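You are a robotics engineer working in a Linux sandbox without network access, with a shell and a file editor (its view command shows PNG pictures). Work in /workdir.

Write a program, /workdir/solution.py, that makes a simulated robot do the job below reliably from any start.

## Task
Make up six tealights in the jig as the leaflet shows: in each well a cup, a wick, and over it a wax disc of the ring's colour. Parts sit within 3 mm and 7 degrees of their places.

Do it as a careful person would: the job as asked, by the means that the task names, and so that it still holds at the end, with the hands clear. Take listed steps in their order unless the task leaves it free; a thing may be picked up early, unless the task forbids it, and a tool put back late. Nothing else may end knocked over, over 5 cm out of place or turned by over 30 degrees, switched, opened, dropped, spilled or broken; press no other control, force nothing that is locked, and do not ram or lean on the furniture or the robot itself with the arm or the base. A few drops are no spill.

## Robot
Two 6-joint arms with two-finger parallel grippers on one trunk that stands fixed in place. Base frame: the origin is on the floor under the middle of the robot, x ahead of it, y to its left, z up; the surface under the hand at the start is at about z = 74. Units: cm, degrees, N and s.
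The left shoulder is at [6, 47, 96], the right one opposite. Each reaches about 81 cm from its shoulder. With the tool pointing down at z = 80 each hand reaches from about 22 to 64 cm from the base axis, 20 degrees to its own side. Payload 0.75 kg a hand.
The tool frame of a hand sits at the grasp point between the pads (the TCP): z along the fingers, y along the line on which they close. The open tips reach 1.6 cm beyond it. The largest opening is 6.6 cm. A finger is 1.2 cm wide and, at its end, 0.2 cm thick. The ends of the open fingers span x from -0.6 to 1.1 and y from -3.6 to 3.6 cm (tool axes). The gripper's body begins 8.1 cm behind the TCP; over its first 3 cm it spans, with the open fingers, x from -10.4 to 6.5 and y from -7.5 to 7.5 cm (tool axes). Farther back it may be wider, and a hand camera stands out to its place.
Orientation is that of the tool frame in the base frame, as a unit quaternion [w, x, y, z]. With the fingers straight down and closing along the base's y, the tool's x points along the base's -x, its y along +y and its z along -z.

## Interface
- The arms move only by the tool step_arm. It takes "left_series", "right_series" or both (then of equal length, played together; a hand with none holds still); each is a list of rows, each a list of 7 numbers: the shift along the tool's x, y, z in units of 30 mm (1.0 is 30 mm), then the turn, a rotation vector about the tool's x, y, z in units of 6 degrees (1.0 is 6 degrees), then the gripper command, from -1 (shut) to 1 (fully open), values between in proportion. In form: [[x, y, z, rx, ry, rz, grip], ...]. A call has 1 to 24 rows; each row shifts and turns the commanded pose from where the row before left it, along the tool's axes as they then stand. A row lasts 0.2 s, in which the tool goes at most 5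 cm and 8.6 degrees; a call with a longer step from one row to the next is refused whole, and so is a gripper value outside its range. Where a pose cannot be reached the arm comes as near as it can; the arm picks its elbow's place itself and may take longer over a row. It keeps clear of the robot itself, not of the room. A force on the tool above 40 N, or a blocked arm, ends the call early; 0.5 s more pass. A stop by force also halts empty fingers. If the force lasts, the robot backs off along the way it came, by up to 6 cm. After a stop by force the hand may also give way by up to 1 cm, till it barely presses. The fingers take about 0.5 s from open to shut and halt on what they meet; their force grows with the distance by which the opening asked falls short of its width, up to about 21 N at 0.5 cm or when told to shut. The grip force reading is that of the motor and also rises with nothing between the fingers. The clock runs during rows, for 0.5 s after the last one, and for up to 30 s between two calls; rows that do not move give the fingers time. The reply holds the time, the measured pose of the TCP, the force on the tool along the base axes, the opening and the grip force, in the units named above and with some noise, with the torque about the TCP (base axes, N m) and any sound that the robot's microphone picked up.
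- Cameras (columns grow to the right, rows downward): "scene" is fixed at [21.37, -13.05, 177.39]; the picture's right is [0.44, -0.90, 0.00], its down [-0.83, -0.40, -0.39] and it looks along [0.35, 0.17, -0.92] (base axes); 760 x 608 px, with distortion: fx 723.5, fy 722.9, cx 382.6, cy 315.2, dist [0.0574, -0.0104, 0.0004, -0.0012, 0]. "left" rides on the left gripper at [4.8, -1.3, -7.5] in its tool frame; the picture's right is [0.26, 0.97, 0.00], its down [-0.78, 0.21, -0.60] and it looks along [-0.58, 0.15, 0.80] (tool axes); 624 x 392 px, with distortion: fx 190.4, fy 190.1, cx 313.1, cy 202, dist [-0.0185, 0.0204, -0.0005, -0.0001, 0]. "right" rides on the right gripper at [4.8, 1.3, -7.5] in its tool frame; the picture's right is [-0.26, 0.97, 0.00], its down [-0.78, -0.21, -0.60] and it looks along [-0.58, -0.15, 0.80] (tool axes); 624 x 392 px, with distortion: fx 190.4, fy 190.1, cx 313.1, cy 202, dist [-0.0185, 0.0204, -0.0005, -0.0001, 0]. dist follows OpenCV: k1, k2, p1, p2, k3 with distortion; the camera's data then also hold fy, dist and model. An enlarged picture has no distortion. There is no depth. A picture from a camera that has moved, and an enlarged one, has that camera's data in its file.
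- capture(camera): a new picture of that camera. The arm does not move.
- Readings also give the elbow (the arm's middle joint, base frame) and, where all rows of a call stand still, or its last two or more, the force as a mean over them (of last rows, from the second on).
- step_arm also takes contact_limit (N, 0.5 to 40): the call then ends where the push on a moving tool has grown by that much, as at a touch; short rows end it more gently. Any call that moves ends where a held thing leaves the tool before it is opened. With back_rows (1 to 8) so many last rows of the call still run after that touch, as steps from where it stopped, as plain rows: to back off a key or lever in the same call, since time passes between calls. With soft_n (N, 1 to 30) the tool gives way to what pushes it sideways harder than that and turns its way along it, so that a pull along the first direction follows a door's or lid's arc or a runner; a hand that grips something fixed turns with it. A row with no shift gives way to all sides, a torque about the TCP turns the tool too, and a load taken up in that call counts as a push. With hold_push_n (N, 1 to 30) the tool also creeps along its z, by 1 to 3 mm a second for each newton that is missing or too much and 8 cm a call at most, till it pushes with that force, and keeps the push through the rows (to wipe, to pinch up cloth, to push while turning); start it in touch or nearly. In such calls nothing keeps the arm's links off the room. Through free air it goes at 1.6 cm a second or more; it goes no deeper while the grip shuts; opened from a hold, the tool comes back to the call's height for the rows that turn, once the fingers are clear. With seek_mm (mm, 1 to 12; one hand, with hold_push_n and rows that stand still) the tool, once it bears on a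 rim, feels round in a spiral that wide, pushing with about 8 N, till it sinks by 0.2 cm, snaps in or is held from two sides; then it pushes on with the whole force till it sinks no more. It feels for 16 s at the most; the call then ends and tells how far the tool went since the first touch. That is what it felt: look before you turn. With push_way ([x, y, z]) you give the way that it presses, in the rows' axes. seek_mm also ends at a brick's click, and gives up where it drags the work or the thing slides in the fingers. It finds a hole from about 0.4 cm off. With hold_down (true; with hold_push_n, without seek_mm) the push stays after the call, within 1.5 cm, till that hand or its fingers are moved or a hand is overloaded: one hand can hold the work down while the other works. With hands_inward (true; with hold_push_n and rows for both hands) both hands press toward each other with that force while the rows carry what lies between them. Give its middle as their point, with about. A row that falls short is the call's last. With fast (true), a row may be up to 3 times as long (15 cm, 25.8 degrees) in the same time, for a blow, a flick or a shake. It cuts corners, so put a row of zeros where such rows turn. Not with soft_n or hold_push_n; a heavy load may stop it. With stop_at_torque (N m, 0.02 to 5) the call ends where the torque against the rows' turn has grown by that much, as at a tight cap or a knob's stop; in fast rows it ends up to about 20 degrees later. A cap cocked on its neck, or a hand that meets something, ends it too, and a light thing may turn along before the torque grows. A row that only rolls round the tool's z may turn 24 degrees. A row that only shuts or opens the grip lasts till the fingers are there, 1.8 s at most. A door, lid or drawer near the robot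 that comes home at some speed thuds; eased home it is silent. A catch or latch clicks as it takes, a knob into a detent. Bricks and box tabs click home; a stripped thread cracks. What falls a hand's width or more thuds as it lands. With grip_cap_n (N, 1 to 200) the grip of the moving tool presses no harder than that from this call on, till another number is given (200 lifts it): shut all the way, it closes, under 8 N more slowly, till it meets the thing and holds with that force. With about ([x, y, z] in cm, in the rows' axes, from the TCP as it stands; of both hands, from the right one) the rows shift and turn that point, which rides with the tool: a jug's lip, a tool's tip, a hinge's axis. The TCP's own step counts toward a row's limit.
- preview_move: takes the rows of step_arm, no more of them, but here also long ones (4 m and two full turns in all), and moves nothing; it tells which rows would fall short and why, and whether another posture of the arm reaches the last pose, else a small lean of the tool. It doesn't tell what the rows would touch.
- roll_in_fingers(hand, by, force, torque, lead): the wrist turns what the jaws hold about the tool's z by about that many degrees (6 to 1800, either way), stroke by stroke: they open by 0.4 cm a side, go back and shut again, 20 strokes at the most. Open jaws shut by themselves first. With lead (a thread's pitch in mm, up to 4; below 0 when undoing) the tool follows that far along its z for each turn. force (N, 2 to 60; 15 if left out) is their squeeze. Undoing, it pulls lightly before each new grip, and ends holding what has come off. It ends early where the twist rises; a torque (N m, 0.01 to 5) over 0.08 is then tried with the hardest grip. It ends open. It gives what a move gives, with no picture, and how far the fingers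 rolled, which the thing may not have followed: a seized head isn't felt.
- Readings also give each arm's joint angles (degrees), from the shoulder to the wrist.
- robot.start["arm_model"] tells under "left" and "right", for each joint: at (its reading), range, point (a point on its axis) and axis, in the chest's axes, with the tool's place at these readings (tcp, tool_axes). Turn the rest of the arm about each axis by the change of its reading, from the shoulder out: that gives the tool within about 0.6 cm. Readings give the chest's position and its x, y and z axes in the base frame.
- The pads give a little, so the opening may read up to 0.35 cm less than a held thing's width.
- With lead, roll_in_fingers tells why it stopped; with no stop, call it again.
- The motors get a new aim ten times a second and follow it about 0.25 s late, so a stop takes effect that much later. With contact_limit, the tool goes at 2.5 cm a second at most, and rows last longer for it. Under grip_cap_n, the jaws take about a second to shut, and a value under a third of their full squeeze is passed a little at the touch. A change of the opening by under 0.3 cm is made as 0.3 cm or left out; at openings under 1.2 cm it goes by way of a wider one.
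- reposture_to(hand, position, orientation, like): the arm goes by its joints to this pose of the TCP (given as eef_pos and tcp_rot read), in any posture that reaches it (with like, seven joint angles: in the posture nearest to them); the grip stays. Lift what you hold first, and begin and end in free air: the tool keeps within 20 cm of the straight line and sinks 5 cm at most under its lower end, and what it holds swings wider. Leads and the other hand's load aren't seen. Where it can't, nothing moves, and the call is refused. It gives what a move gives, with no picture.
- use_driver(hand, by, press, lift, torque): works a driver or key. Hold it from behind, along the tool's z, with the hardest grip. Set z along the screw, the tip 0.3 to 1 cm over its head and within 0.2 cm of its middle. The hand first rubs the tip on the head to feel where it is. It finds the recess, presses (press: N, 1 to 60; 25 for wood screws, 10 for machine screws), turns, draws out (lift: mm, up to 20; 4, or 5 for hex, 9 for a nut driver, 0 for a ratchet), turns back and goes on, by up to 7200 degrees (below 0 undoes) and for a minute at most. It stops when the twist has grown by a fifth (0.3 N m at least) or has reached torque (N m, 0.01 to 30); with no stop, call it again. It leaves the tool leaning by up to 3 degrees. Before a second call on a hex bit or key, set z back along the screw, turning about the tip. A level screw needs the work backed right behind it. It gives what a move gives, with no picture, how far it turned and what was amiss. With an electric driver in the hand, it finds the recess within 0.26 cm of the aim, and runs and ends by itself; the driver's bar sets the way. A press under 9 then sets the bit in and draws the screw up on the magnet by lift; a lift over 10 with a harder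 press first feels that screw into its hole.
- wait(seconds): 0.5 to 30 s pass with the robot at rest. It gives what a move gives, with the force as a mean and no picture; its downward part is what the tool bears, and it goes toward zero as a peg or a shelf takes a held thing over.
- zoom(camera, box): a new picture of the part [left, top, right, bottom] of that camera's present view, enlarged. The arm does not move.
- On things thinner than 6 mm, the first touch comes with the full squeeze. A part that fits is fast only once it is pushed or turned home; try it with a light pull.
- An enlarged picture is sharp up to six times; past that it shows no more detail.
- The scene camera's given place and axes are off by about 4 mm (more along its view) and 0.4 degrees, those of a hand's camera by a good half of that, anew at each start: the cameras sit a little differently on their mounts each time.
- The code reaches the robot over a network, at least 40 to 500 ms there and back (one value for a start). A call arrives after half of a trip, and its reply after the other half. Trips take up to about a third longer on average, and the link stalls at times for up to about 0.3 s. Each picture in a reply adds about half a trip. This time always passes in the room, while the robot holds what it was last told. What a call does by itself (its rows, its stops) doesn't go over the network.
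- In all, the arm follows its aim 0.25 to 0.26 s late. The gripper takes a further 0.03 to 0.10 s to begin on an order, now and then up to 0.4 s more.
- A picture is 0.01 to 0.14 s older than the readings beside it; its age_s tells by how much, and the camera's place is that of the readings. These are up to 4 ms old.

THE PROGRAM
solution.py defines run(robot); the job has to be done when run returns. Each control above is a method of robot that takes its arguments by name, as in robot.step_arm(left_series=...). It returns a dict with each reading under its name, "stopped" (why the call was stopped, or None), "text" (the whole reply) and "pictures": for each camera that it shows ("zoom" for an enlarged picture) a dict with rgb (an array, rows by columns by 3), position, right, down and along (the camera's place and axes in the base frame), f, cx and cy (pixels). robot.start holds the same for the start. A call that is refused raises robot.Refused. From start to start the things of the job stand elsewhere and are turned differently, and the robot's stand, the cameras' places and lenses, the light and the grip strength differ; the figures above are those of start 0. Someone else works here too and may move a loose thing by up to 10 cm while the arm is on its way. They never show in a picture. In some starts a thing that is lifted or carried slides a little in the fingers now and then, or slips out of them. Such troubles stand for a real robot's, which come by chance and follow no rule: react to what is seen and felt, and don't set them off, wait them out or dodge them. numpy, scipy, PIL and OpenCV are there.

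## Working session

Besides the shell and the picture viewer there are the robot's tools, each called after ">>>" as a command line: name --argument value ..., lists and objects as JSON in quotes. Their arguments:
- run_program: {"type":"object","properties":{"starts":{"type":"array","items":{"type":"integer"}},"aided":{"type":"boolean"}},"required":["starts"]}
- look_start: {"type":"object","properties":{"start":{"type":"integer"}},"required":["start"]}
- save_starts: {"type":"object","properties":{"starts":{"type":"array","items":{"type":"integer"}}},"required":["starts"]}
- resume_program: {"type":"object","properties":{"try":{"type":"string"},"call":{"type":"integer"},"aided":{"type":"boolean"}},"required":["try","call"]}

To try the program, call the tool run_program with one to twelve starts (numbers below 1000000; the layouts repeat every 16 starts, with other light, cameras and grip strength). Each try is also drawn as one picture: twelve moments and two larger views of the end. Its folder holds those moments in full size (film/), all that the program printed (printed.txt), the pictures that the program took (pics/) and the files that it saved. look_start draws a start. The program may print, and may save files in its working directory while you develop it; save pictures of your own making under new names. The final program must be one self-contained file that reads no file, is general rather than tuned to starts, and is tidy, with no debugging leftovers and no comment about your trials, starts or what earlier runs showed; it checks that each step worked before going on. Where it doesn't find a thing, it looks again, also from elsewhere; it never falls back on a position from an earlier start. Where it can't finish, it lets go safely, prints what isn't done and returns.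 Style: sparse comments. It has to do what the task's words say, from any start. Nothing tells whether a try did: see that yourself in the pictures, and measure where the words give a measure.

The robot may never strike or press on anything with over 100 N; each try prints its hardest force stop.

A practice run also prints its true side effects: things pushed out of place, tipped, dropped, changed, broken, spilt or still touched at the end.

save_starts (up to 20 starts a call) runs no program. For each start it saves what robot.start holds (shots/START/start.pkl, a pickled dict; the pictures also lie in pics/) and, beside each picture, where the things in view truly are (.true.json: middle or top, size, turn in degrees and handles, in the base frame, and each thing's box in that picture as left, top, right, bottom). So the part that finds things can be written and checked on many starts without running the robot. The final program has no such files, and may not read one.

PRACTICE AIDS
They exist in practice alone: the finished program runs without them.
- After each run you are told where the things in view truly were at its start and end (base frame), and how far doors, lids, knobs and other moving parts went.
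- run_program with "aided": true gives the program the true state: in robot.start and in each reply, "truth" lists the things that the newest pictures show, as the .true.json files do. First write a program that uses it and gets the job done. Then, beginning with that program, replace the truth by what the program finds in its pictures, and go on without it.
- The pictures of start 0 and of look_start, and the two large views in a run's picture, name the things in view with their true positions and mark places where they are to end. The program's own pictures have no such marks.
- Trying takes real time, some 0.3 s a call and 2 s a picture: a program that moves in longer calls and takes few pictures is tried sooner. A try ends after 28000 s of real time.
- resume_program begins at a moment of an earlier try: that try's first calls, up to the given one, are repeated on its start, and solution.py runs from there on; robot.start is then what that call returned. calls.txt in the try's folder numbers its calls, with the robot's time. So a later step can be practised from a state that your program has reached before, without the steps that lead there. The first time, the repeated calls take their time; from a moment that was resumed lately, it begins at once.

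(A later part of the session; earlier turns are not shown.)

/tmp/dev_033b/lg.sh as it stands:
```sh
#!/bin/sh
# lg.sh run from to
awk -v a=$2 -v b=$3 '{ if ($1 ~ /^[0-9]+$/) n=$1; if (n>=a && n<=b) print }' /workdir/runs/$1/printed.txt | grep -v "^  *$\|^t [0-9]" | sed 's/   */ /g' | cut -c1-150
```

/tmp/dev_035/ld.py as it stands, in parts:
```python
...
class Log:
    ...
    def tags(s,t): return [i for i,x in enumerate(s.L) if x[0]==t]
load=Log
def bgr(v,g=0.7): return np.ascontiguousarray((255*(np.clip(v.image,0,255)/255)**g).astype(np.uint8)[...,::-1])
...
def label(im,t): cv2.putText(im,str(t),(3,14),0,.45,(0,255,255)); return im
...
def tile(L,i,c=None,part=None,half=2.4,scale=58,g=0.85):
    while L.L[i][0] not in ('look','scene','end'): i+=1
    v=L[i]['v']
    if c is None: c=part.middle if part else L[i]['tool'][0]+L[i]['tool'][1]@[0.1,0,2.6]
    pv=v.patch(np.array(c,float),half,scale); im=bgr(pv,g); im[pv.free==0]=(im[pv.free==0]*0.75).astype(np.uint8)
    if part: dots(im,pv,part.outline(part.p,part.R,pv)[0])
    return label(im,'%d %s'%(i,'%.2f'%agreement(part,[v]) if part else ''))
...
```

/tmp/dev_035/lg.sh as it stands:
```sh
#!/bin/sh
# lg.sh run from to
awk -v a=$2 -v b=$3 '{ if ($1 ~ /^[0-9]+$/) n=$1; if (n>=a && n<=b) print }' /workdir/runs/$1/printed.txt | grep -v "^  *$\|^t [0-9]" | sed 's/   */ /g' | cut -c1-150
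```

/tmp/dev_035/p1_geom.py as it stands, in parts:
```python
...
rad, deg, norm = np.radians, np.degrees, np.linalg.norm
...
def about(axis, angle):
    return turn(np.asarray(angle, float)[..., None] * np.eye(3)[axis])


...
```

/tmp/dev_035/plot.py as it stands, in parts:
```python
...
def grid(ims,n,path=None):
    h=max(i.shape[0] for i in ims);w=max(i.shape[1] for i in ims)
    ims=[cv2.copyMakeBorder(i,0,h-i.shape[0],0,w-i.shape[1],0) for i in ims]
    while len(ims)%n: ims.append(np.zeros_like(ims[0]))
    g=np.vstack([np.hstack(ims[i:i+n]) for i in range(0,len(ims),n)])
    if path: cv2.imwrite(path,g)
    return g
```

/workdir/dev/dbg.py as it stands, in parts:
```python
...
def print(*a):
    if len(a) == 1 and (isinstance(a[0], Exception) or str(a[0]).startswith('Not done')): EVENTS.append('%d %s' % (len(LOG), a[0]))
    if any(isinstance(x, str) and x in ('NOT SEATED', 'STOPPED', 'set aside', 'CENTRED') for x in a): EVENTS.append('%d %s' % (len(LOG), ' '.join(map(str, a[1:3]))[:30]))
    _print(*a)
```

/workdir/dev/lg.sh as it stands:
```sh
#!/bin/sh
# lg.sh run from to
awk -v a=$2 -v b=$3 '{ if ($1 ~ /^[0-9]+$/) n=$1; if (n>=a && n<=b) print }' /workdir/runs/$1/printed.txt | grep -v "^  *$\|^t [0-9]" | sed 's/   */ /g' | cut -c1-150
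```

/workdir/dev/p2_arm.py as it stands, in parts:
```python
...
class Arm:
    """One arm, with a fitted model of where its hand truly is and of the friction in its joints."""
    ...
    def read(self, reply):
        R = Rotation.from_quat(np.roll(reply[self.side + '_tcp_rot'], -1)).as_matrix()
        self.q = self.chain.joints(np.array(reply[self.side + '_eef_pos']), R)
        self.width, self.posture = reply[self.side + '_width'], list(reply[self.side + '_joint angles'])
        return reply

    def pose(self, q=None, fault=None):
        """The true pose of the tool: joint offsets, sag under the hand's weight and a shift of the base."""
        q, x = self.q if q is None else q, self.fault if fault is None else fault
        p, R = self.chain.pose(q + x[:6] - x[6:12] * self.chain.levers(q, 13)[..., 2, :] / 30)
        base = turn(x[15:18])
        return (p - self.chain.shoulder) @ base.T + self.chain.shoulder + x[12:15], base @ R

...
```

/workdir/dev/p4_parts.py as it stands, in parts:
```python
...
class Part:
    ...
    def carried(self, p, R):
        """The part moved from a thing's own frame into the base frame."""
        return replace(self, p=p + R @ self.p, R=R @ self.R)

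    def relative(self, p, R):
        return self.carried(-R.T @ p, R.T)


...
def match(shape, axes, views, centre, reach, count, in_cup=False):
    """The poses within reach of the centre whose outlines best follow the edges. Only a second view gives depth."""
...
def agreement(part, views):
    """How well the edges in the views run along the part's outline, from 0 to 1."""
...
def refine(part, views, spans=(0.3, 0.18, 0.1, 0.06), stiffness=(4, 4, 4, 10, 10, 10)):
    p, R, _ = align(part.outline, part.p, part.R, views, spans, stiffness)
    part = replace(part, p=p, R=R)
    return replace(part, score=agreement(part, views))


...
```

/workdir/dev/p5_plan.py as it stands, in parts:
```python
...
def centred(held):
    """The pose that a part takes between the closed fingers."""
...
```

```bash
cd /workdir && sh dev/lg.sh 036_start19 55 150 | grep -v "jig d"
```

```text
 55 315 cal right 9 [ 40. 25. -40. 37. 87. -67.] rms mm 0.18 deg 0.06
 56 319 cal right 10 [ 58. 52. -83. 4. 41. -89.] rms mm 0.18 deg 0.06
 58 332 ident <cup [45.72 31.16 74.92] t0@-7 s0.72> hover 0.02
 59 332 grasp left tilt 0 beta 0 [ 0.08 -1.8 2.3 ] q [-20. 47. -92. 1. 43. -6.] room [0.58]
 59 343 settle [ 0.1 -0.3 0.3] (0.1, 0.06, 6) [-5.3, 1.5, -1.3]
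 61 350 held [ 0.3 -1.8 2.39] beta 1 d [0.24 0. 0.07] 1.6 deg s0.70 w 0.13
 63 356 STOPPED stopped in row 1 (left hand): the held thing left the tool; the commanded pose is now the measured one
stopped in row 1 (left hand): the held thing left the tool; the commanded pose is now the measured one
 63 366 settle [ 1.3 -1.7 0.7] (0.3, 0.08, 4) [-4.0, 4.1, -1.0]
no cup there
 67 380 survey [33.65 -0.09 76.2 ] 7.30 [6, 6, 6] [6, 6, 6]
 70 387 ident <cup [41.49 12.45 74.56] t18@-93 s0.67> hover -0.02
 71 387 grasp left tilt 18 beta 0 [ 0.08 -1.8 2.3 ] q [-49. 26. -52. 14. 76. -2.] room [0.47]
 71 395 settle [0.6 0. 0.2] (0.1, 0.06, 6) [-1.5, 2.5, 2.3]
 73 402 held [ 0.25 -1.83 2.28] beta 1 d [ 0.13 -0.03 -0.04] 1.2 deg s0.61 w 0.13
 76 408 held [ 0.32 -1.79 2.3 ] beta 3 d [0.07 0.05 0.02] 2.3 deg s0.62 w 0.13
the left hand is held up
 78 431 settle [ 2.4 -0.8 -0.4] (0.3, 0.08, 4) [-2.7, 2.1, -0.5]
 80 438 ident <cup [36.3 24.62 73.96] t0@32 s0.68> hover -0.04
 81 438 set aside
 83 444 survey [33.65 -0.09 76.2 ] 7.29 [6, 6, 6] [6, 6, 6]
 86 451 ident <cup [36.31 24.62 73.97] t0@10 s0.62> hover -0.03
 87 451 grasp left tilt 0 beta 0 [ 0.08 -1.8 2.3 ] q [ -35. 51. -103. 1. 36. 5.] room [0.58]
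 87 459 settle [-0.4 0.5 -0.3] (0.1, 0.06, 6) [-4.8, 3.6, 3.6]
 89 466 held [ 0.14 -1.82 2.37] beta 5 d [ 0.13 -0.02 0.09] 4.5 deg s0.69 w 0.10
 92 472 held [ 0.29 -1.79 2.33] beta 1 d [ 0.15 0.03 -0.04] 6.2 deg s0.67 w 0.10
 94 486 settle [-1.6 -2.9 2.5] (0.06, 0.15, 10) [1.7, -3.4, 0.1]
the left hand is held up
 94 501 settle [ 0.1 0. -0.4] (0.3, 0.08, 4) [-7.6, 4.6, 3.3]
 96 508 ident <cup [36.02 24.74 74.02] t0@-12 s0.70> hover 0.02
 97 508 set aside
 99 514 survey [33.65 -0.09 76.2 ] 7.30 [6, 6, 6] [6, 6, 6]
 102 521 ident <cup [36.05 24.76 73.98] t0@-22 s0.63> hover -0.02
 103 521 grasp left tilt 0 beta 0 [ 0.08 -1.8 2.3 ] q [ -35. 52. -104. 1. 36. -3.] room [0.58]
 103 529 settle [-0.4 0.6 -0. ] (0.1, 0.06, 6) [-2.8, 2.4, 0.7]
 105 536 held [ 0.06 -1.82 2.41] beta 8 d [ 0.07 -0.02 0.11] 7.6 deg s0.64 w 0.13
 108 542 held [ 0.11 -1.8 2.44] beta 7 d [0.05 0.02 0.03] 1.6 deg s0.57 w 0.13
the left hand is held up
 110 566 settle [ 1.3 -0.2 -0.5] (0.3, 0.08, 4) [-7.2, 5.1, 2.1]
 112 573 ident <cup [36.13 24.83 73.98] t0@-11 s0.68> hover -0.02
 113 573 set aside
 115 578 survey [33.65 -0.09 76.2 ] 7.30 [6, 6, 6] [6, 6, 6]
 118 585 ident <cup [36.11 24.83 73.98] t0@17 s0.61> hover -0.02
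 119 585 grasp left tilt 0 beta 0 [ 0.08 -1.8 2.3 ] q [ -35. 52. -104. 1. 36. 3.] room [0.58]
 119 594 settle [0.7 0.2 0. ] (0.1, 0.06, 6) [1.1, -1.4, -2.0]
 121 602 held [ 0.18 -1.81 2.34] beta 2 d [ 0.09 -0.01 0.04] 1.1 deg s0.65 w 0.13
 124 608 held [ 0.3 -1.79 2.38] beta 2 d [0.12 0.03 0.04] 3.7 deg s0.65 w 0.13
 126 622 settle [-0.3 -3.6 4.2] (0.06, 0.15, 10) [-0.4, 2.0, 3.0]
the left hand is held up
 126 636 STOPPED stopped in row 8 (left hand): the force on the tool passed its limit at 436 N (the readings are from after the stop); the commanded p
stopped in row 8 (left hand): the force on the tool passed its limit at 436 N (the readings are from after the stop); the commanded pose is now the me
 126 644 settle [ 0.8 -0.7 -0.7] (0.3, 0.08, 4) [-5.8, 4.3, 3.2]
 128 652 ident <cup [31.44 26.86 74. ] t0@-53 s0.73> hover -0.00
 129 652 set aside
 131 657 survey [33.65 -0.09 76.2 ] 7.29 [6, 6, 6] [6, 6, 6]
 134 664 ident <cup [31.43 26.84 73.99] t0@-76 s0.64> hover -0.01
 135 664 grasp left tilt 8 beta 7 [-0.13 -1.8 2.37] q [ -36. 54. -110. 1. 40. -2.] room [0.58]
 135 671 settle [ 0.1 0.2 -0.5] (0.1, 0.06, 6) [-5.3, 4.4, 3.5]
 137 678 held [ 0.14 -1.8 2.42] beta 8 d [ 0.29 -0. 0.11] 0.6 deg s0.61 w 0.13
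 140 684 held [ 0.18 -1.8 2.43] beta 7 d [ 0.04 -0. 0.01] 1.4 deg s0.62 w 0.13
 142 688 settle [ 0.3 -0.3 0.2] (0.06, 0.15, 10) [1.4, -2.8, -0.6]
 142 690 settle [-0.6 -0.1 0.3] (0.12, 0.1, 3) [0.9, -2.5, 3.2]
 144 697 SEATED 1 <cup [26.67 2.42 75.54] t1@175 s0.68> off [-0.02 0.09 0.01]
 147 705 ident <cup [55.63 32.45 74.91] t0@142 s0.73> hover 0.01
 148 705 grasp left tilt 0 beta 0 [ 0.08 -1.8 2.3 ] q [-15. 33. -64. 1. 57. -4.] room [0.58]
 148 714 settle [0.2 0.1 0.6] (0.1, 0.06, 6) [-8.5, 1.9, -1.4]
 150 721 held [ 0.35 -1.79 2.42] beta 1 d [0.24 0.01 0.06] 1.3 deg s0.71 w 0.16
```

View /workdir/runs/036_start19/film.png

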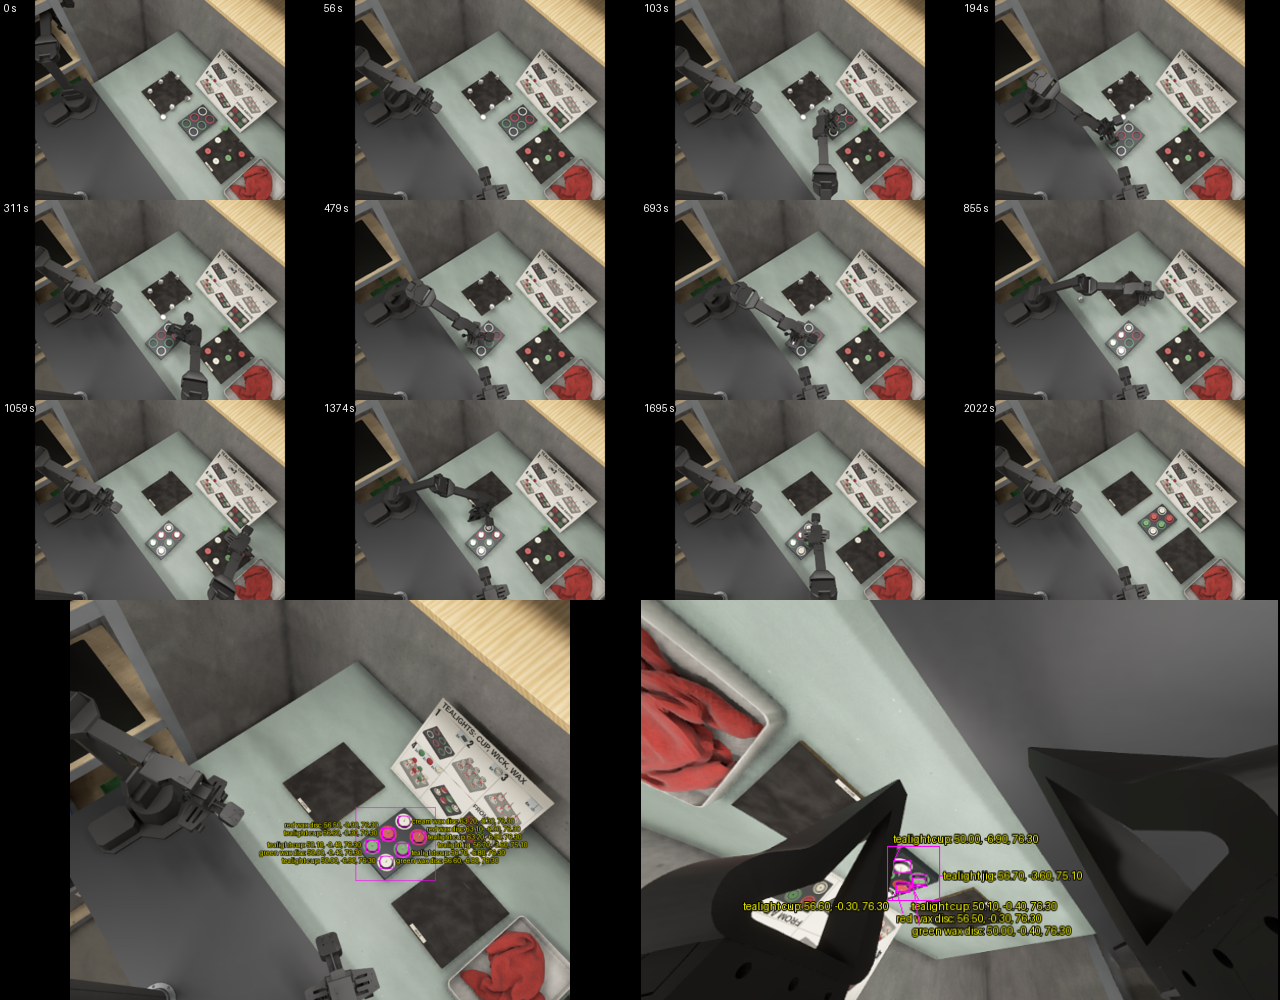

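```bash
cd /workdir && cat > /tmp/t36.py <<'E'
exec(open('dev/ld.py').read())
L=load('036_start19')
ims=[]
for i in (62,65,66,77,93,109,125,130,141):
    while L.L[i][0] not in ('look','scene'): i+=1
    v=L[i]['v']; im=cv2.resize(bgr(v),(420,280)); ims.append(label(im,'%d %s'%(i,L.L[i][0])))
grid(ims,3,'/tmp/a.png')
S=L[len(L)-1]['s'] if False else L.L[-1][1]['s']
class Rb:
    def __init__(s,n): s.start=pickle.load(open(f'/workdir/shots/{n%16}/start.pkl','rb'))
arm=Arm(Rb(19),'left')
for s in S:
    if s[0] in (126,) or s[0]==63:
        print(s[0],s[2],'aim',arm.chain.pose(s[3])[0],'cmd',arm.chain.pose(s[4])[0],'q',arm.chain.pose(s[5])[0],deg(s[5]).round(1),'cmd-q',deg(s[4]-s[5]).round(1),s[7])
E
python3 /tmp/t36.py
```

```text
63 4 aim [28.51  4.69 82.25] cmd [28.51  4.69 82.25] q [28.51  4.69 82.25] [-62.1  45.3 -76.4   0.4  56.7  -8.5] cmd-q [0. 0. 0. 0. 0. 0.] [-2.1, 4.7, -0.6]
63 6 aim [28.51  4.69 84.75] cmd [28.81  3.91 87.35] q [28.63  4.34 85.85] [-62.2  48.8 -74.9   0.4  60.5  -8.6] cmd-q [-0.1  1.5  0.4  0.   0.1 -0.2] [0.3, 0.2, -5.1]
63 12 aim [33.8  18.78 81.2 ] cmd [33.99 18.59 81.42] q [33.99 18.67 81.32] [-45.6  56.7 -99.3   0.6  44.8  -2.2] cmd-q [ 0.   0.1  0.1 -0.3  0.1  0.3] [-0.5, 0.6, 1.6]
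63 8 aim [33.81 18.76 76.91] cmd [33.89 18.78 76.96] q [33.91 18.83 76.85] [ -45.4   50.8 -100.5    0.4   37.7   -2. ] cmd-q [ 0.   0.1  0.1 -0.2  0.3  0.4] [1.4, -2.1, 4.1]
63 2 aim [33.81 18.77 76.51] cmd [34.   18.46 76.72] q [33.72 18.92 76.37] [ -45.5   50.1 -100.5    0.4   37.6   -1.9] cmd-q [-0.2  0.3  0.4 -0.  -0.4 -0. ] [-3.8, 5.9, 3.7]
63 2 aim [33.91 18.73 76.49] cmd [34.57 18.07 77.59] q [33.94 18.6  76.58] [-45.6  50.1 -99.9   0.3  37.8  -1.8] cmd-q [ 0.1  1.1  0.5  0.1 -0.1 -0. ] [-4.0, 4.1, -1.0]
63 2 aim [33.94 18.6  76.58] cmd [34.57 18.07 77.59] q [34.06 18.59 76.6 ] [-45.5  50.1 -99.9   0.5  37.5  -1.9] cmd-q [ 0.   1.1  0.6 -0.1  0.2  0. ] [-0.1, 0.1, -0.8]
63 10 aim [33.93 18.62 81.2 ] cmd [34.59 17.86 83.09] q [33.92 18.6  81.21] [-45.6  56.4 -99.    0.4  45.   -2. ] cmd-q [-0.1  2.2  0.8  0.   0.3 -0.2] [-0.2, 0.4, -5.5]
63 5 aim [31.74 15.06 81.19] cmd [32.01 14.64 81.61] q [31.7  15.12 81.15] [-51.4  54.6 -95.9   0.8  46.6  -8.1] cmd-q [ 0.   0.2  0.7 -0.3 -0.1  0.1] [-4.9, 7.3, 0.8]
126 9 aim [28.08  2.22 78.83] cmd [28.03  2.13 79.01] q [28.2   1.79 79.39] [-64.3  39.7 -72.5   1.4  52.6  -6.4] cmd-q [ 0.  -0.1 -0.6 -0.  -0.   0.2] [3.4, -6.2, 10.2]
126 2 aim [28.07  2.22 78.85] cmd [28.15  2.4  78.89] q [28.18  1.82 79.36] [-64.3  39.7 -72.6   1.5  52.5  -6.5] cmd-q [ 0.3 -0.2 -0.7 -0.   0.2  0.2] [3.8, -9.5, 10.7]
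126 2 aim [28.07  2.23 78.85] cmd [28.1   2.68 78.53] q [28.19  1.87 79.3 ] [-64.2  39.8 -72.8   1.1  52.3  -6.5] cmd-q [ 0.2 -0.4 -0.8  0.3  0.3  0. ] [2.9, -7.2, 10.6]
126 2 aim [28.07  2.24 78.84] cmd [28.    2.87 78.22] q [28.17  1.91 79.26] [-64.1  39.9 -73.2   1.   51.8  -6.3] cmd-q [ 0.3 -0.8 -0.8  0.2  0.6 -0. ] [4.8, -13.3, 15.3]
126 2 aim [28.07  2.26 78.84] cmd [27.96  2.97 78.03] q [28.12  1.94 79.22] [-64.1  40.1 -73.7   0.9  51.2  -6.3] cmd-q [ 0.3 -1.  -0.7  0.1  0.7  0.1] [4.2, -13.7, 15.6]
126 2 aim [28.07  2.27 78.84] cmd [28.04  3.   78.05] q [28.1   1.95 79.21] [-64.2  40.1 -73.8   0.9  51.1  -6.5] cmd-q [ 0.5 -0.8 -1.1 -0.   0.1  0.3] [3.9, -10.6, 15.9]
126 2 aim [28.07  2.28 78.84] cmd [28.08  3.16 77.97] q [28.08  1.97 79.2 ] [-64.1  40.1 -73.8   0.8  51.2  -6.4] cmd-q [ 0.6 -0.7 -1.3  0.1  0.   0. ] [3.9, -12.0, 16.4]
126 2 aim [28.07  2.28 78.84] cmd [28.16  3.2  77.96] q [28.07  1.99 79.19] [-64.   40.2 -73.9   0.5  51.1  -6.4] cmd-q [ 0.6 -0.8 -1.1  0.3  0.2  0.1] [4.1, -14.4, 16.9]
126 2 aim [28.08  2.29 78.83] cmd [28.19  3.22 77.95] q [28.07  1.98 79.21] [-64.   40.2 -73.8   0.3  51.2  -6.5] cmd-q [ 0.7 -0.8 -1.3  0.2  0.   0.2] [4.2, -14.9, 16.4]
126 2 aim [28.08  2.3  78.83] cmd [28.24  3.26 77.95] q [28.07  2.   79.2 ] [-63.9  40.2 -73.9   0.   51.1  -6.4] cmd-q [ 0.7 -0.9 -1.1  0.3  0.2  0.1] [2.6, -13.1, 16.4]
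126 2 aim [28.09  2.32 78.82] cmd [28.28  3.29 77.94] q [28.07  2.02 79.19] [-63.7  40.3 -74.1  -0.4  50.9  -6.4] cmd-q [ 0.7 -0.9 -1.   0.4  0.3  0.1] [2.4, -12.8, 16.2]
126 1 aim [28.07  2.02 79.19] cmd [28.35  1.5  80.59] q [28.06  2.   79.22] [-63.8  40.3 -74.   -0.4  51.   -6.5] cmd-q [ 0.   1.4  0.3 -0.   0.   0.1] [-0.4, 2.0, 3.0]
126 6 aim [28.1   2.36 77.94] cmd [28.2   2.47 77.97] q [28.24  1.73 79.02] [-63.6  40.4 -74.9  -0.7  48.5  -6.3] cmd-q [ 0.3 -0.9 -0.5  0.2  0.2  0.3] [2.5, -8.5, 15.2]
126 2 aim [28.08  2.39 77.97] cmd [28.13  2.62 77.96] q [28.23  1.73 79.01] [-63.6  40.5 -75.2  -0.7  48.1  -6.4] cmd-q [ 0.4 -0.9 -0.6 -0.1  0.5  0.2] [4.1, -10.7, 17.9]
126 2 aim [28.08  2.4  77.97] cmd [28.1   2.99 77.31] q [28.22  1.74 79.01] [-63.6  40.8 -75.7  -0.9  47.5  -6.3] cmd-q [ 0.5 -1.6 -0.6  0.2  0.8  0. ] [4.3, -12.4, 21.6]
126 2 aim [28.07  2.42 77.97] cmd [28.15  3.13 77.23] q [28.22  1.74 79.  ] [-63.6  40.8 -75.8  -0.9  47.2  -6.4] cmd-q [ 0.6 -1.5 -1.   0.   0.4  0.2] [3.7, -11.6, 22.0]
126 1 aim [28.22  1.74 79.  ] cmd [28.49  1.25 80.38] q [28.21  1.74 79.03] [-63.6  40.8 -75.7  -1.   47.4  -6.5] cmd-q [ 0.   1.4  0.2  0.1 -0.1  0.2] [1.2, -3.2, 2.1]
126 6 aim [28.21  1.74 81.53] cmd [28.81  0.85 84.32] q [28.26  1.79 81.63] [-63.5  43.8 -75.5  -0.8  50.3  -6.6] cmd-q [ 0.1  2.3  1.3 -0.2  0.7  0. ] [0.1, 1.1, -5.5]
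126 18 aim [37.24 25.44 81.24] cmd [37.38 25.37 81.29] q [37.29 25.38 81.18] [ -35.    59.5 -104.5    1.1   41.2    0.9] cmd-q [ 0.1  0.1  0.1  0.  -0.  -0. ] [0.7, -0.5, 3.3]
126 8 aim [38.1  25.96 78.67] cmd [38.1  25.96 78.67] q [38.1  25.96 78.67] [ -34.4   55.9 -105.2    3.8   36.     1.5] cmd-q [0. 0. 0. 0. 0. 0.] [1.5, -1.1, 3.9]
126 6 aim [38.09 25.97 81.25] cmd [38.91 25.31 83.02] q [38.11 25.79 81.48] [ -34.6   59.8 -104.4    3.5   40.5    1.7] cmd-q [ 0.1  1.8  0.8 -0.1  0.1  0.3] [-0.7, -0.1, -6.8]
126 10 aim [33.91 29.41 81.23] cmd [34.03 29.35 81.23] q [34.01 29.31 81.28] [ -32.5   66.3 -115.8    0.7   36.6    5.8] cmd-q [ 0.  -0.1  0.   0.2 -0.1 -0.1] [0.5, -1.3, 3.8]
126 8 aim [33.93 29.38 76.96] cmd [33.74 29.63 76.76] q [33.75 29.6  76.77] [ -32.4   58.9 -116.9    1.    28.9    5.7] cmd-q [ 0.   0.1 -0.4  0.1 -0.6 -0.2] [1.8, -1.3, 3.3]
126 2 aim [33.93 29.39 76.55] cmd [34.46 28.97 76.76] q [34.01 29.32 76.48] [ -32.5   57.9 -116.     0.9   28.9    5.8] cmd-q [-0.1  0.1  0.7  0.   0.  -0. ] [-5.8, 4.3, 3.2]
126 2 aim [34.01 29.32 76.48] cmd [34.46 28.97 76.76] q [34.04 29.29 76.49] [ -32.5   57.9 -115.9    0.9   29.     5.8] cmd-q [-0.1  0.2  0.6  0.  -0.   0. ] [-4.1, 3.0, 3.3]
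126 10 aim [33.99 29.34 81.23] cmd [34.8  28.73 82.63] q [34.04 29.22 81.26] [ -32.6   66.3 -115.8    0.6   36.5    5.9] cmd-q [-0.1  1.8  0.8  0.3  0.4 -0.1] [-1.7, 0.1, -6.9]
126 5 aim [32.12 25.59 81.23] cmd [32.5  25.19 81.5 ] q [32.12 25.53 81.24] [ -39.9   65.3 -114.3    1.4   37.2   -2. ] cmd-q [-0.  -0.1  0.8  0.   0.3  0.1] [-6.1, 5.7, 1.2]
```

View /tmp/a.png

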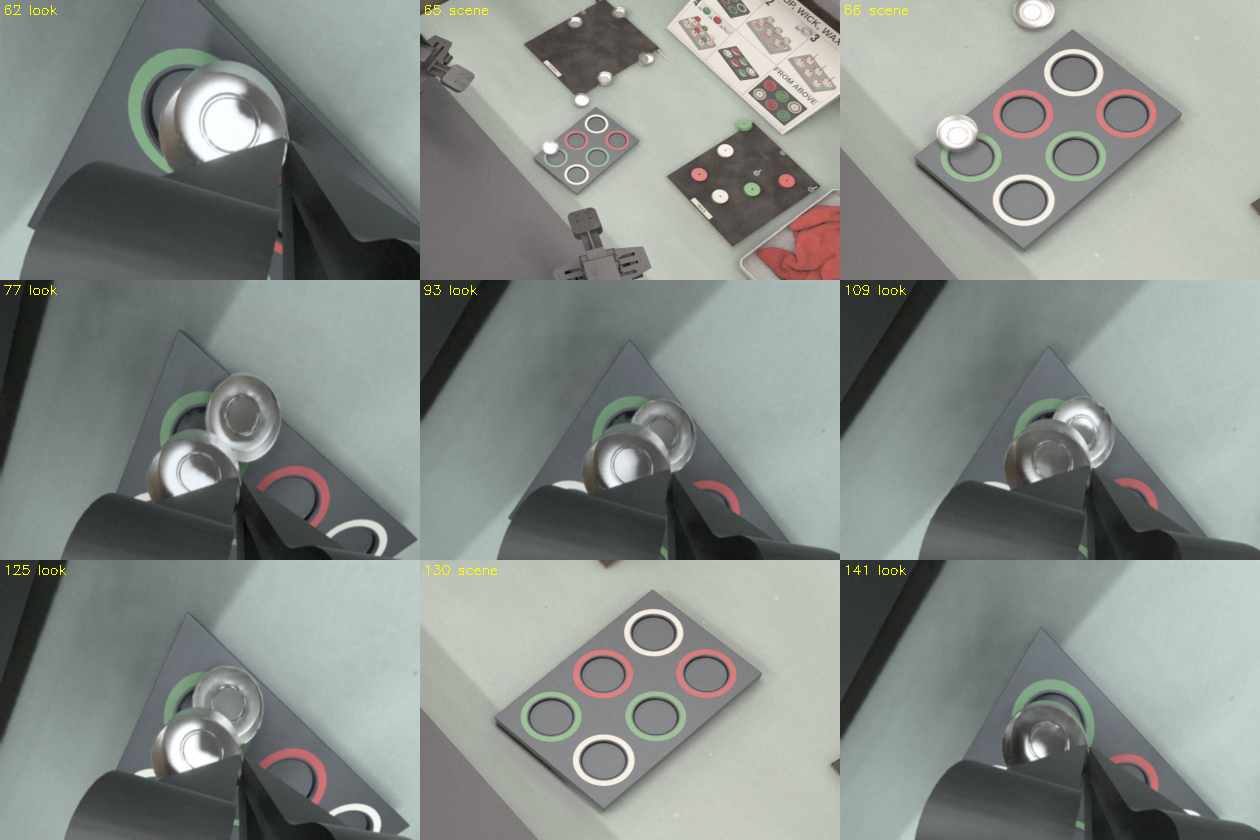

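```bash
cd /workdir && sh dev/lg.sh 036_start27 150 170 | grep -v "jig d"; echo; sh dev/lg.sh 036_start27 215 275 | grep -v "jig d";  echo; sh dev/lg.sh 036_start27 376 460 | grep -v "jig d\|settle"
```

```text
 150 635 held [ 1.08 -1.7 1.92] beta 35 d [-0.15 0.05 0.14] 4.4 deg s0.67 w 0.22
 152 641 settle [-0.1 -0.2 -0.3] (0.06, 0.15, 10) [4.8, -6.5, -1.0]
 152 642 settle [ 0.4 -0.2 -0.3] (0.12, 0.1, 3) [-5.9, 6.9, 3.8]
 154 650 SEATED 5 <cup [37.35 -5.21 75.64] t1@57 s0.73> off [-0.03 -0.02 0.04]
 157 658 ident <wick [54.5 23.22 74.88] t0@158 s0.77> hover -0.02
 158 658 grasp left tilt 0 beta 0 [ 0.1 -0. 3.6] q [-27. 33. -60. 1. 60. 2.] room [1.88]
 158 673 settle [-0.5 0.1 1. ] (0.1, 0.06, 6) [2.9, -1.9, -0.8]
 160 680 held [-0.03 0. 3.69] beta 1 d [-0. 0. -0.] 0.0 deg s0.10 w 0.11
the wick is not in the fingers as it was
 161 689 settle [ 0. 1.5 -0.6] (0.3, 0.08, 4) [-4.3, 4.8, 2.1]
 163 697 ident <wick [32.89 20.26 73.91] t0@154 s0.58> hover -0.09
 164 697 set aside
 166 704 survey [33.54 1.04 76.2 ] -84.72 [0, 6, 6] [0, 6, 6]
 169 711 ident <wick [32.88 20.28 73.92] t0@139 s0.57> hover -0.08
 170 711 grasp left tilt 0 beta 0 [0.1 0. 3.6] q [ -47. 55. -106. 1. 36. -5.] room [1.88]
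 170 721 settle [-0.3 -0.3 -0.6] (0.1, 0.06, 6) [1.8, -3.8, -2.1]

 215 896 settle [ 1.7 -0.7 0.1] (0.3, 0.5, 3) [-6.7, -7.4, 1.1]
 215 901 settle [ 0.1 0.2 -0.5] (0.05, 0.08, 12) [-0.9, -0.7, -1.4]
 217 909 SEATED 5 <wick [37.39 -5.23 75.7 ] t0@162 s0.45> off [-0.02 0.03 0. ]
 220 925 ident <wick [68.67 31.69 74.7 ] t101@-2 s0.57> hover -0.02
 221 925 grasp left tilt 19 beta 120 [1.91 0. 0.54] q [-15. 15. -33. 6. 51. -16.] room [0.08]
 221 936 settle [-0.8 -0.5 0.3] (0.1, 0.06, 6) [-6.1, 2.7, -2.0]
 223 944 held [1.84 0.04 0.57] beta 121 d [-0. 0.04 -0.03] 0.7 deg s0.53 w 0.14
 224 958 settle [ 0.8 0.6 -0.6] (0.3, 0.08, 4) [-6.0, 2.5, 4.3]
 226 966 ident <wick [32.4 20.05 74.66] t101@-135 s0.46> hover -0.06
 227 966 set aside
 229 981 ident <wick [32.35 19.96 74.64] t101@-135 s0.68> hover -0.08
 230 981 grasp left tilt 19 beta 83 [-0.99 -0. 1.44] q [ -60. 49. -103. 27. 41. -125.] room [0.]
 232 994 ident <wick [32.36 19.94 74.73] t101@-135 s0.65> hover 0.01
 233 994 grasp left tilt 18 beta 83 [-0.99 -0. 1.44] q [ -60. 49. -103. 27. 41. -125.] room [0.]
 233 1003 settle [ 0.1 -0.7 -0.1] (0.1, 0.06, 6) [-2.3, 3.2, 5.0]
 235 1011 held [-1.01 0.03 1.44] beta 82 d [ 0.02 0.03 -0.01] 0.6 deg s0.55 w 0.14
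 236 1023 settle [ 0.4 -0.1 0.6] (0.3, 0.08, 4) [-1.1, 0.4, 3.2]
 238 1031 ident <wick [32.29 20.65 74.57] t101@142 s0.68> hover -0.15
 239 1031 set aside
 241 1040 ident <wick [32.26 20.61 74.71] t101@141 s0.66> hover -0.01
 242 1040 grasp left tilt 3 beta 97 [-1.68 0. 1.07] q [ -48. 56. -114. 2. 25. -11.] room [0.02]
 242 1050 settle [ 0.1 -0.5 -0.5] (0.1, 0.06, 6) [-4.3, 6.3, 2.1]
 244 1058 held [-1.66 0.02 1. ] beta 97 d [ 0. 0.02 -0.01] 0.8 deg s0.47 w 0.11
 245 1068 settle [-0.9 0.7 0.2] (0.3, 0.08, 4) [-1.0, 0.3, -1.3]
 247 1076 ident <wick [32.38 20.68 74.64] t101@137 s0.65> hover -0.08
 248 1076 set aside
 250 1085 ident <wick [32.41 20.66 74.7 ] t101@138 s0.66> hover -0.02
 251 1085 grasp left tilt 3 beta 97 [-1.68 0. 1.07] q [ -48. 56. -114. 1. 25. -6.] room [0.02]
 251 1094 settle [-0.3 -0.5 -0.2] (0.1, 0.06, 6) [-4.2, 5.3, 2.1]
 253 1102 held [-1.64 0.03 1.03] beta 98 d [ 0.05 0.03 -0. ] 0.6 deg s0.44 w 0.11
 254 1112 settle [ 1.1 -1.6 0.5] (0.3, 0.08, 4) [-2.0, 2.0, -0.1]
 256 1120 ident <wick [32.49 20.26 74.61] t101@155 s0.65> hover -0.11
 257 1120 set aside
 259 1129 ident <wick [32.43 20.26 74.62] t101@156 s0.63> hover -0.10
 260 1129 grasp left tilt 4 beta 97 [-1.68 0. 1.07] q [ -50. 55. -113. 4. 26. -28.] room [0.02]
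 262 1138 ident <wick [32.48 20.29 74.76] t101@156 s0.74> hover 0.04
 263 1138 grasp left tilt 3 beta 97 [-1.68 0. 1.07] q [ -49. 55. -113. 4. 27. -28.] room [0.02]
 263 1148 settle [-0.2 0.5 -0.3] (0.1, 0.06, 6) [-1.6, 3.6, -1.3]
 265 1155 held [-1.7 0.02 1.03] beta 98 d [0.03 0.02 0. ] 0.4 deg s0.51 w 0.11
 266 1167 settle [-0.8 1. -0.6] (0.3, 0.08, 4) [-2.0, 1.7, -1.4]
 268 1175 ident <wick [32.34 20.7 74.58] t101@142 s0.66> hover -0.14
 269 1175 set aside
 271 1184 ident <wick [32.33 20.68 74.72] t101@142 s0.68> hover -0.00
 272 1184 grasp left tilt 3 beta 97 [-1.68 0. 1.07] q [ -48. 56. -114. 2. 25. -11.] room [0.02]
 272 1196 settle [ 0.3 -0.3 0.4] (0.1, 0.06, 6) [-1.6, 1.5, -0.3]
 274 1203 held [-1.63 0.02 1.09] beta 97 d [ 0.02 0.02 -0.01] 0.7 deg s0.45 w 0.14
 275 1212 settle [0.6 0.6 0.3] (0.3, 0.08, 4) [-3.0, 2.2, 5.4]

 376 1737 ident <wick [32.53 19.94 74.77] t101@-115 s0.67> hover 0.05
 377 1737 set aside
 379 1751 ident <wick [32.51 19.87 74.65] t101@-115 s0.71> hover -0.07
 380 1751 grasp left tilt 11 beta 90 [1.5 0. 1.3] q [-55. 48. -99. 14. 43. 50.] room [0.01]
 382 1761 ident <wick [32.45 19.78 74.66] t101@-115 s0.66> hover -0.06
 383 1761 grasp left tilt 11 beta 90 [1.5 0. 1.3] q [-55. 48. -99. 14. 43. 49.] room [0.01]
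 385 1780 held [1.48 0.04 1.26] beta 93 d [ 0.04 0.04 -0.04] 3.2 deg s0.58 w 0.14
 388 1805 ident <wick [32.85 20. 73.91] t0@-76 s0.76> hover -0.09
 389 1805 set aside
 391 1819 ident <wick [32.85 20.04 73.98] t0@-145 s0.52> hover -0.02
 392 1819 grasp left tilt 0 beta 0 [0.1 0. 3.6] q [ -47. 54. -105. 1. 37. 4.] room [1.88]
 394 1839 held [0.11 0. 3.62] beta 1 d [-0.01 0. -0.01] 0.0 deg s0.14 w 0.11
the wick is not in the fingers as it was
 397 1856 ident <wick [32.96 20.07 73.98] t0@-170 s0.56> hover -0.02
 398 1856 set aside
 400 1863 survey [33.54 1.04 76.2 ] -84.72 [0, 3, 6] [0, 3, 6]
 403 1870 ident <wick [32.95 20.07 73.93] t0@-144 s0.52> hover -0.07
 404 1870 grasp left tilt 0 beta 0 [0.1 0. 3.6] q [ -47. 54. -105. 1. 37. 3.] room [1.88]
 406 1888 held [0.13 0.06 3.64] beta 1 d [ 0.04 0.06 -0. ] 0.1 deg s0.65 w 0.14
 409 1893 held [0.16 0.04 3.67] beta 1 d [ 0.03 -0.01 0.03] 0.2 deg s0.57 w 0.14
 413 1906 SEATED 1 <wick [36.15 8.08 75.63] t0@-22 s0.49> off [-0.04 0.03 0.03]
 416 1913 ident <wick [69.83 26.3 73.99] t0@99 s0.68> hover -0.01
 417 1913 grasp left tilt 23 beta 22 [ 0.98 -0. 3.27] q [-17. 18. -37. -3. 46. 9.] room [1.52]
 419 1930 held [0.51 0.06 3.2 ] beta 17 d [-0.4 0.06 -0.1 ] 5.4 deg s0.74 w 0.11
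 422 1939 held [0.51 0.07 3.2 ] beta 17 d [ 0. 0.01 -0. ] 0.2 deg s0.43 w 0.11
 426 1952 SEATED 2 <wick [30.14 0.84 75.65] t0@178 s0.64> off [-0.04 0.08 0.01]
 429 1968 ident <wick [ 65.61 -10.56 74.67] t101@88 s0.65> hover -0.05
 430 1968 grasp right FACE tilt 39 beta 105 [ 0.1 -0.14 1.86] q [ 38. 12. -33. -32. 39. 47.] room [0.2]
 432 1977 ident <wick [ 65.74 -10.58 74.58] t101@88 s0.64> hover -0.14
 433 1977 grasp right FACE tilt 39 beta 105 [ 0.1 -0.14 1.86] q [ 38. 12. -33. -32. 39. 47.] room [0.21]
 435 2000 held [-0.02 -0.04 1.8 ] beta 90 d [-0.28 -0.04 -0.09] 0.6 deg s0.67 w 0.00
 438 2020 ident <wick [ 32.37 -17.7 74.8 ] t101@98 s0.65> hover 0.08
 439 2020 set aside
 441 2030 ident <wick [ 32.41 -17.67 74.82] t101@99 s0.67> hover 0.10
 442 2030 grasp right tilt 11 beta 90 [ 1.5 -0. 1.3] q [ 55. 43. -89. -13. 54. -39.] room [0.01]
 444 2040 ident <wick [ 32.38 -17.58 74.68] t101@99 s0.68> hover -0.04
 445 2040 grasp right tilt 11 beta 90 [ 1.5 -0. 1.3] q [ 55. 42. -88. -12. 54. -39.] room [0.01]
 447 2057 held [1.66 0.01 1.24] beta 94 d [ 0.16 0.01 -0.07] 3.6 deg s0.58 w 0.11
 450 2082 ident <wick [ 32.43 -17.92 73.94] t0@61 s0.70> hover -0.06
 451 2082 set aside
 453 2096 ident <wick [ 32.42 -17.89 74.04] t0@170 s0.57> hover 0.04
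 454 2096 grasp right tilt 8 beta 8 [ 0.4 -0. 3.43] q [ 49. 53. -105. -3. 33. 0.] room [1.65]
 456 2114 held [ 0.33 -0. 3.38] beta 7 d [-0.02 -0. 0. ] 0.2 deg s0.53 w 0.11
 459 2121 held [0.35 0.01 3.4 ] beta 7 d [0.02 0.01 0.02] 0.3 deg s0.51 w 0.11
```

```bash
cd /workdir && cat > /tmp/t37.py <<'E'
exec(open('dev/ld.py').read())
L=load('036_start27')
ims=[]
for h in (160,394,406):
    part=L[h]['prior']
    for i in (h-2,h-1):
        d=L[i]; rel=part.relative(*L[h-1]['tool']); pp=rel.carried(*d['tool'])
        ims.append(tile(L,i,c=pp.p+0.5*pp.axis,part=pp,half=2,scale=75))
L=load('036_start25'); print([ (i,L[i]['part']) for i in L.tags('held') if 210<i<225])
for h in [i for i in L.tags('held') if 215<i<225]:
    part=L[h]['prior']
    for i in (h-2,h-1):
        d=L[i]; rel=part.relative(*L[h-1]['tool']); pp=rel.carried(*d['tool'])
        ims.append(tile(L,i,c=pp.p+0.5*pp.axis,part=pp,half=2,scale=75))
grid(ims,4,'/tmp/a.png')
E
python3 /tmp/t37.py; sh dev/lg.sh 036_start25 212 240 | grep -v "jig d"
```

```text
[(219, <wick [ 67.26 -20.57  79.79] t97@1 s0.26>)]
 213 929 SEATED 3 <wick [31.06 -1.12 75.64] t0@4 s0.65> off [-0.02 -0.06 -0.04]
 216 945 ident <wick [ 67.28 -20.61 74.67] t101@0 s0.50> hover -0.05
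 217 945 grasp right DIA tilt 27 beta 127 [0.35 0. 1.28] q [ 26. 13. -29. -13. 48. 33.] room [-0.26]
 217 961 settle [0.7 0.1 2.1] (0.1, 0.06, 6) [-2.8, -1.0, 5.2]
 219 969 held [0.36 0.02 1.42] beta 124 d [-0.15 0.02 -0.01] 4.3 deg s0.26 w 0.86
the wick is not in the fingers as it was
 220 983 settle [-0.2 0.2 -0.2] (0.3, 0.08, 4) [-0.5, -1.1, -1.1]
 222 992 ident <wick [ 32.01 -20.57 74.72] t101@-39 s0.51> hover 0.00
 223 992 set aside
 225 1003 survey [34.4 -1.53 76.2 ] 82.07 [0, 1, 6] [0, 1, 6]
 228 1011 ident <wick [ 32. -20.57 74.71] t101@-39 s0.66> hover -0.01
 229 1011 grasp right tilt 33 beta 68 [1.36 0. 2.13] q [ 26. 42. -95. 38. 57. 39.] room [0.06]
 231 1022 ident <wick [ 32.02 -20.63 74.72] t101@-39 s0.71> hover 0.00
 232 1022 grasp right tilt 33 beta 68 [1.36 0. 2.13] q [ 26. 42. -95. 38. 57. 39.] room [0.06]
 232 1033 settle [ 0.4 -0.5 0.2] (0.1, 0.06, 6) [-3.6, -1.7, -1.8]
 234 1041 held [ 1.36 -0.01 2.17] beta 67 d [-0.04 -0.01 -0.02] 0.1 deg s0.34 w 0.14
 235 1058 settle [-0.8 -0.5 -0.7] (0.3, 0.08, 4) [-4.2, -1.0, 4.2]
 237 1065 ident <wick [ 31.73 -20.51 74. ] t0@-65 s0.76> hover 0.00
 238 1065 set aside
 240 1078 ident <wick [ 31.73 -20.47 73.93] t0@-140 s0.57> hover -0.07
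```

View /tmp/a.png

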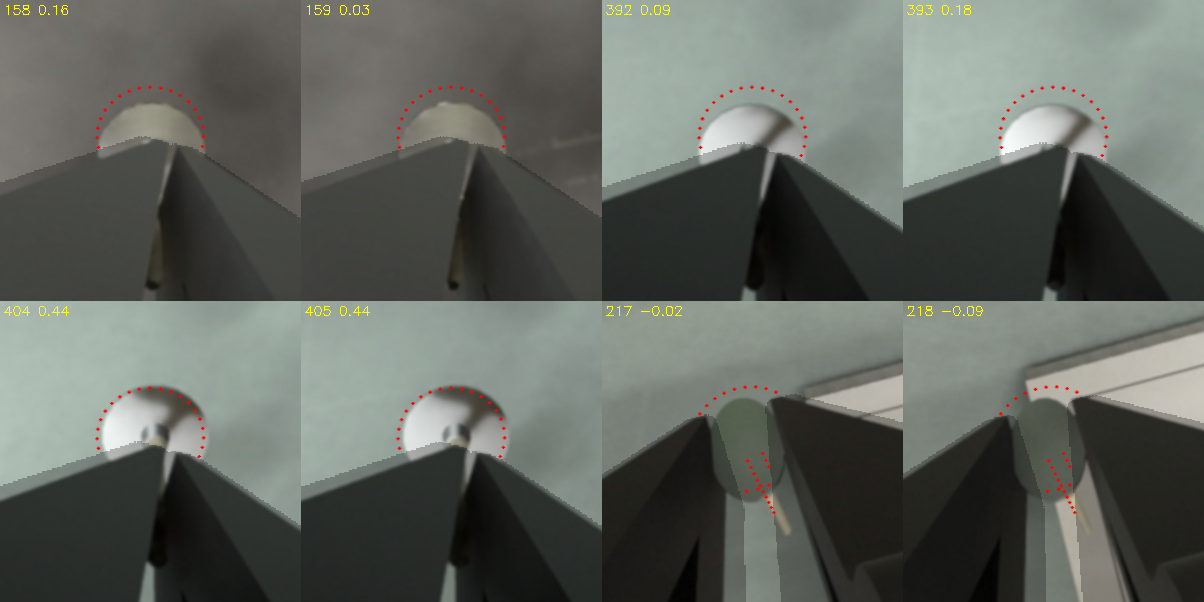

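```bash
cd /workdir && cat > /tmp/t38.py <<'E'
exec(open('dev/ld.py').read())
L=load('036_start27')
for h in (160,394):
    held=L[h]['prior'].relative(*L[h-1]['tool']); views=[L[i]['v'].relative(*L[i]['tool']) for i in (h-2,h-1)]
    print('prior',held.p,held.axis)
    axes = about(1, rad(np.arange(-24, 25, 6))) @ held.axis
    gs=[held]+[g for view in views for g in match(held.shape, axes, [view], held.middle, 0.8, 3)]
    for g in gs:
        c=centred(g); print(g.p,g.axis,'%.2f'%g.score,'->',[(f.p,round(f.score,2)) for f in [refine(c, views, (span, 0.14, 0.1, 0.07, 0.06), (100, 400, 100, 3000, 300, 3000)) for span in (.14,.3)]])
    for dx in np.arange(-.6,.61,.2):
        print('%.1f'%dx,np.array([agreement(replace(held,p=held.p+[dx,0,dz]),views) for dz in np.arange(-.6,.61,.1)]))
E
python3 /tmp/t38.py
```

```text
prior [-0.03  0.    3.7 ] [ 0.02 -0.   -1.  ]
[-0.03  0.    3.7 ] [ 0.02 -0.   -1.  ] 0.77 -> [(array([-0.03,  0.  ,  3.7 ]), 0.1), (array([-0.03,  0.  ,  3.7 ]), 0.1)]
[ 0.06 -0.2   3.96] [ 0.43 -0.   -0.9 ] 0.54 -> [(array([ 0.03, -0.01,  3.95]), -0.03), (array([ 0.04, -0.01,  3.95]), -0.03)]
[0.91 0.41 4.12] [ 0.02 -0.   -1.  ] 0.24 -> [(array([0.92, 0.01, 4.12]), -0.01), (array([0.92, 0.01, 4.12]), -0.01)]
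[ 0.34 -0.43  4.02] [ 0.13 -0.   -0.99] 0.22 -> [(array([ 0.34, -0.  ,  4.02]), -0.02), (array([ 0.34, -0.  ,  4.02]), -0.02)]
[0.24 0.17 3.98] [ 0.33 -0.   -0.94] 0.52 -> [(array([0.26, 0.01, 3.99]), 0.03), (array([0.26, 0.01, 3.99]), 0.03)]
[-0.09 -0.45  3.91] [ 0.43 -0.   -0.9 ] 0.34 -> [(array([-0.09,  0.01,  3.91]), 0.04), (array([-0.09,  0.01,  3.91]), 0.04)]
[0.86 0.23 4.12] [ 0.02 -0.   -1.  ] 0.27 -> [(array([0.86, 0.  , 4.12]), -0.06), (array([0.86, 0.  , 4.12]), -0.06)]
-0.6 [ 0.   -0.01  0.09  0.08  0.1   0.06  0.01  0.    0.03  0.05  0.09  0.18  0.25]
-0.4 [0.06 0.03 0.05 0.01 0.05 0.06 0.15 0.29 0.36 0.4  0.39 0.4  0.35]
-0.2 [0.06 0.13 0.26 0.44 0.56 0.56 0.51 0.5  0.37 0.25 0.16 0.11 0.08]
0.0 [ 0.66  0.59  0.53  0.4   0.22  0.15  0.1   0.08  0.05  0.02  0.01 -0.01 -0.06]
0.2 [ 0.13  0.09  0.07  0.06  0.05  0.02  0.   -0.05 -0.05 -0.04 -0.05 -0.07 -0.06]
0.4 [ 0.05  0.01 -0.   -0.03 -0.02 -0.02 -0.05 -0.07 -0.06 -0.06 -0.05 -0.06 -0.06]
0.6 [-0.04 -0.04 -0.06 -0.06 -0.06 -0.06 -0.03 -0.04 -0.04 -0.08 -0.08 -0.08 -0.09]
prior [0.12 0.   3.63] [ 0.02 -0.   -1.  ]
[0.12 0.   3.63] [ 0.02 -0.   -1.  ] 0.52 -> [(array([0.11, 0.  , 3.62]), 0.16), (array([0.1 , 0.  , 3.62]), 0.16)]
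[-0.04 -0.52  3.8 ] [ 0.42 -0.   -0.91] 0.44 -> [(array([-0.04,  0.  ,  3.8 ]), 0.02), (array([-0.04,  0.  ,  3.8 ]), 0.03)]
[0.33 0.27 3.87] [ 0.32 -0.   -0.95] 0.33 -> [(array([0.32, 0.01, 3.86]), -0.13), (array([0.33, 0.  , 3.87]), -0.13)]
[ 0.78 -0.65  4.05] [ 0.02 -0.   -1.  ] 0.19 -> [(array([0.77, 0.01, 4.04]), -0.04), (array([0.77, 0.  , 4.04]), -0.04)]
[-0.04 -0.52  3.8 ] [ 0.42 -0.   -0.91] 0.45 -> [(array([-0.04,  0.  ,  3.8 ]), 0.02), (array([-0.04,  0.  ,  3.8 ]), 0.03)]
[0.33 0.27 3.87] [ 0.32 -0.   -0.95] 0.35 -> [(array([0.32, 0.01, 3.86]), -0.13), (array([0.33, 0.  , 3.87]), -0.13)]
[ 0.76 -0.73  4.05] [ 0.02 -0.   -1.  ] 0.22 -> [(array([ 0.73, -0.01,  4.04]), -0.01), (array([ 0.73, -0.01,  4.04]), -0.03)]
-0.6 [-0.14 -0.23 -0.27 -0.27 -0.28 -0.25 -0.16 -0.09  0.03  0.12  0.18  0.23  0.25]
-0.4 [-0.25 -0.24 -0.14 -0.02  0.09  0.14  0.23  0.3   0.29  0.24  0.24  0.24  0.22]
-0.2 [0.1  0.26 0.35 0.37 0.43 0.4  0.39 0.4  0.35 0.25 0.15 0.12 0.09]
0.0 [ 0.49  0.46  0.41  0.34  0.25  0.2   0.14  0.11  0.09  0.04 -0.   -0.02 -0.05]
0.2 [ 0.17  0.17  0.15  0.12  0.09  0.06  0.01 -0.   -0.02 -0.03 -0.03  0.    0.02]
0.4 [ 0.12  0.1   0.07  0.04  0.02  0.   -0.    0.    0.01  0.03  0.04  0.08  0.07]
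0.6 [ 0.03  0.02 -0.   -0.01  0.    0.02  0.03  0.04  0.03  0.02 -0.01 -0.03 -0.04]
```

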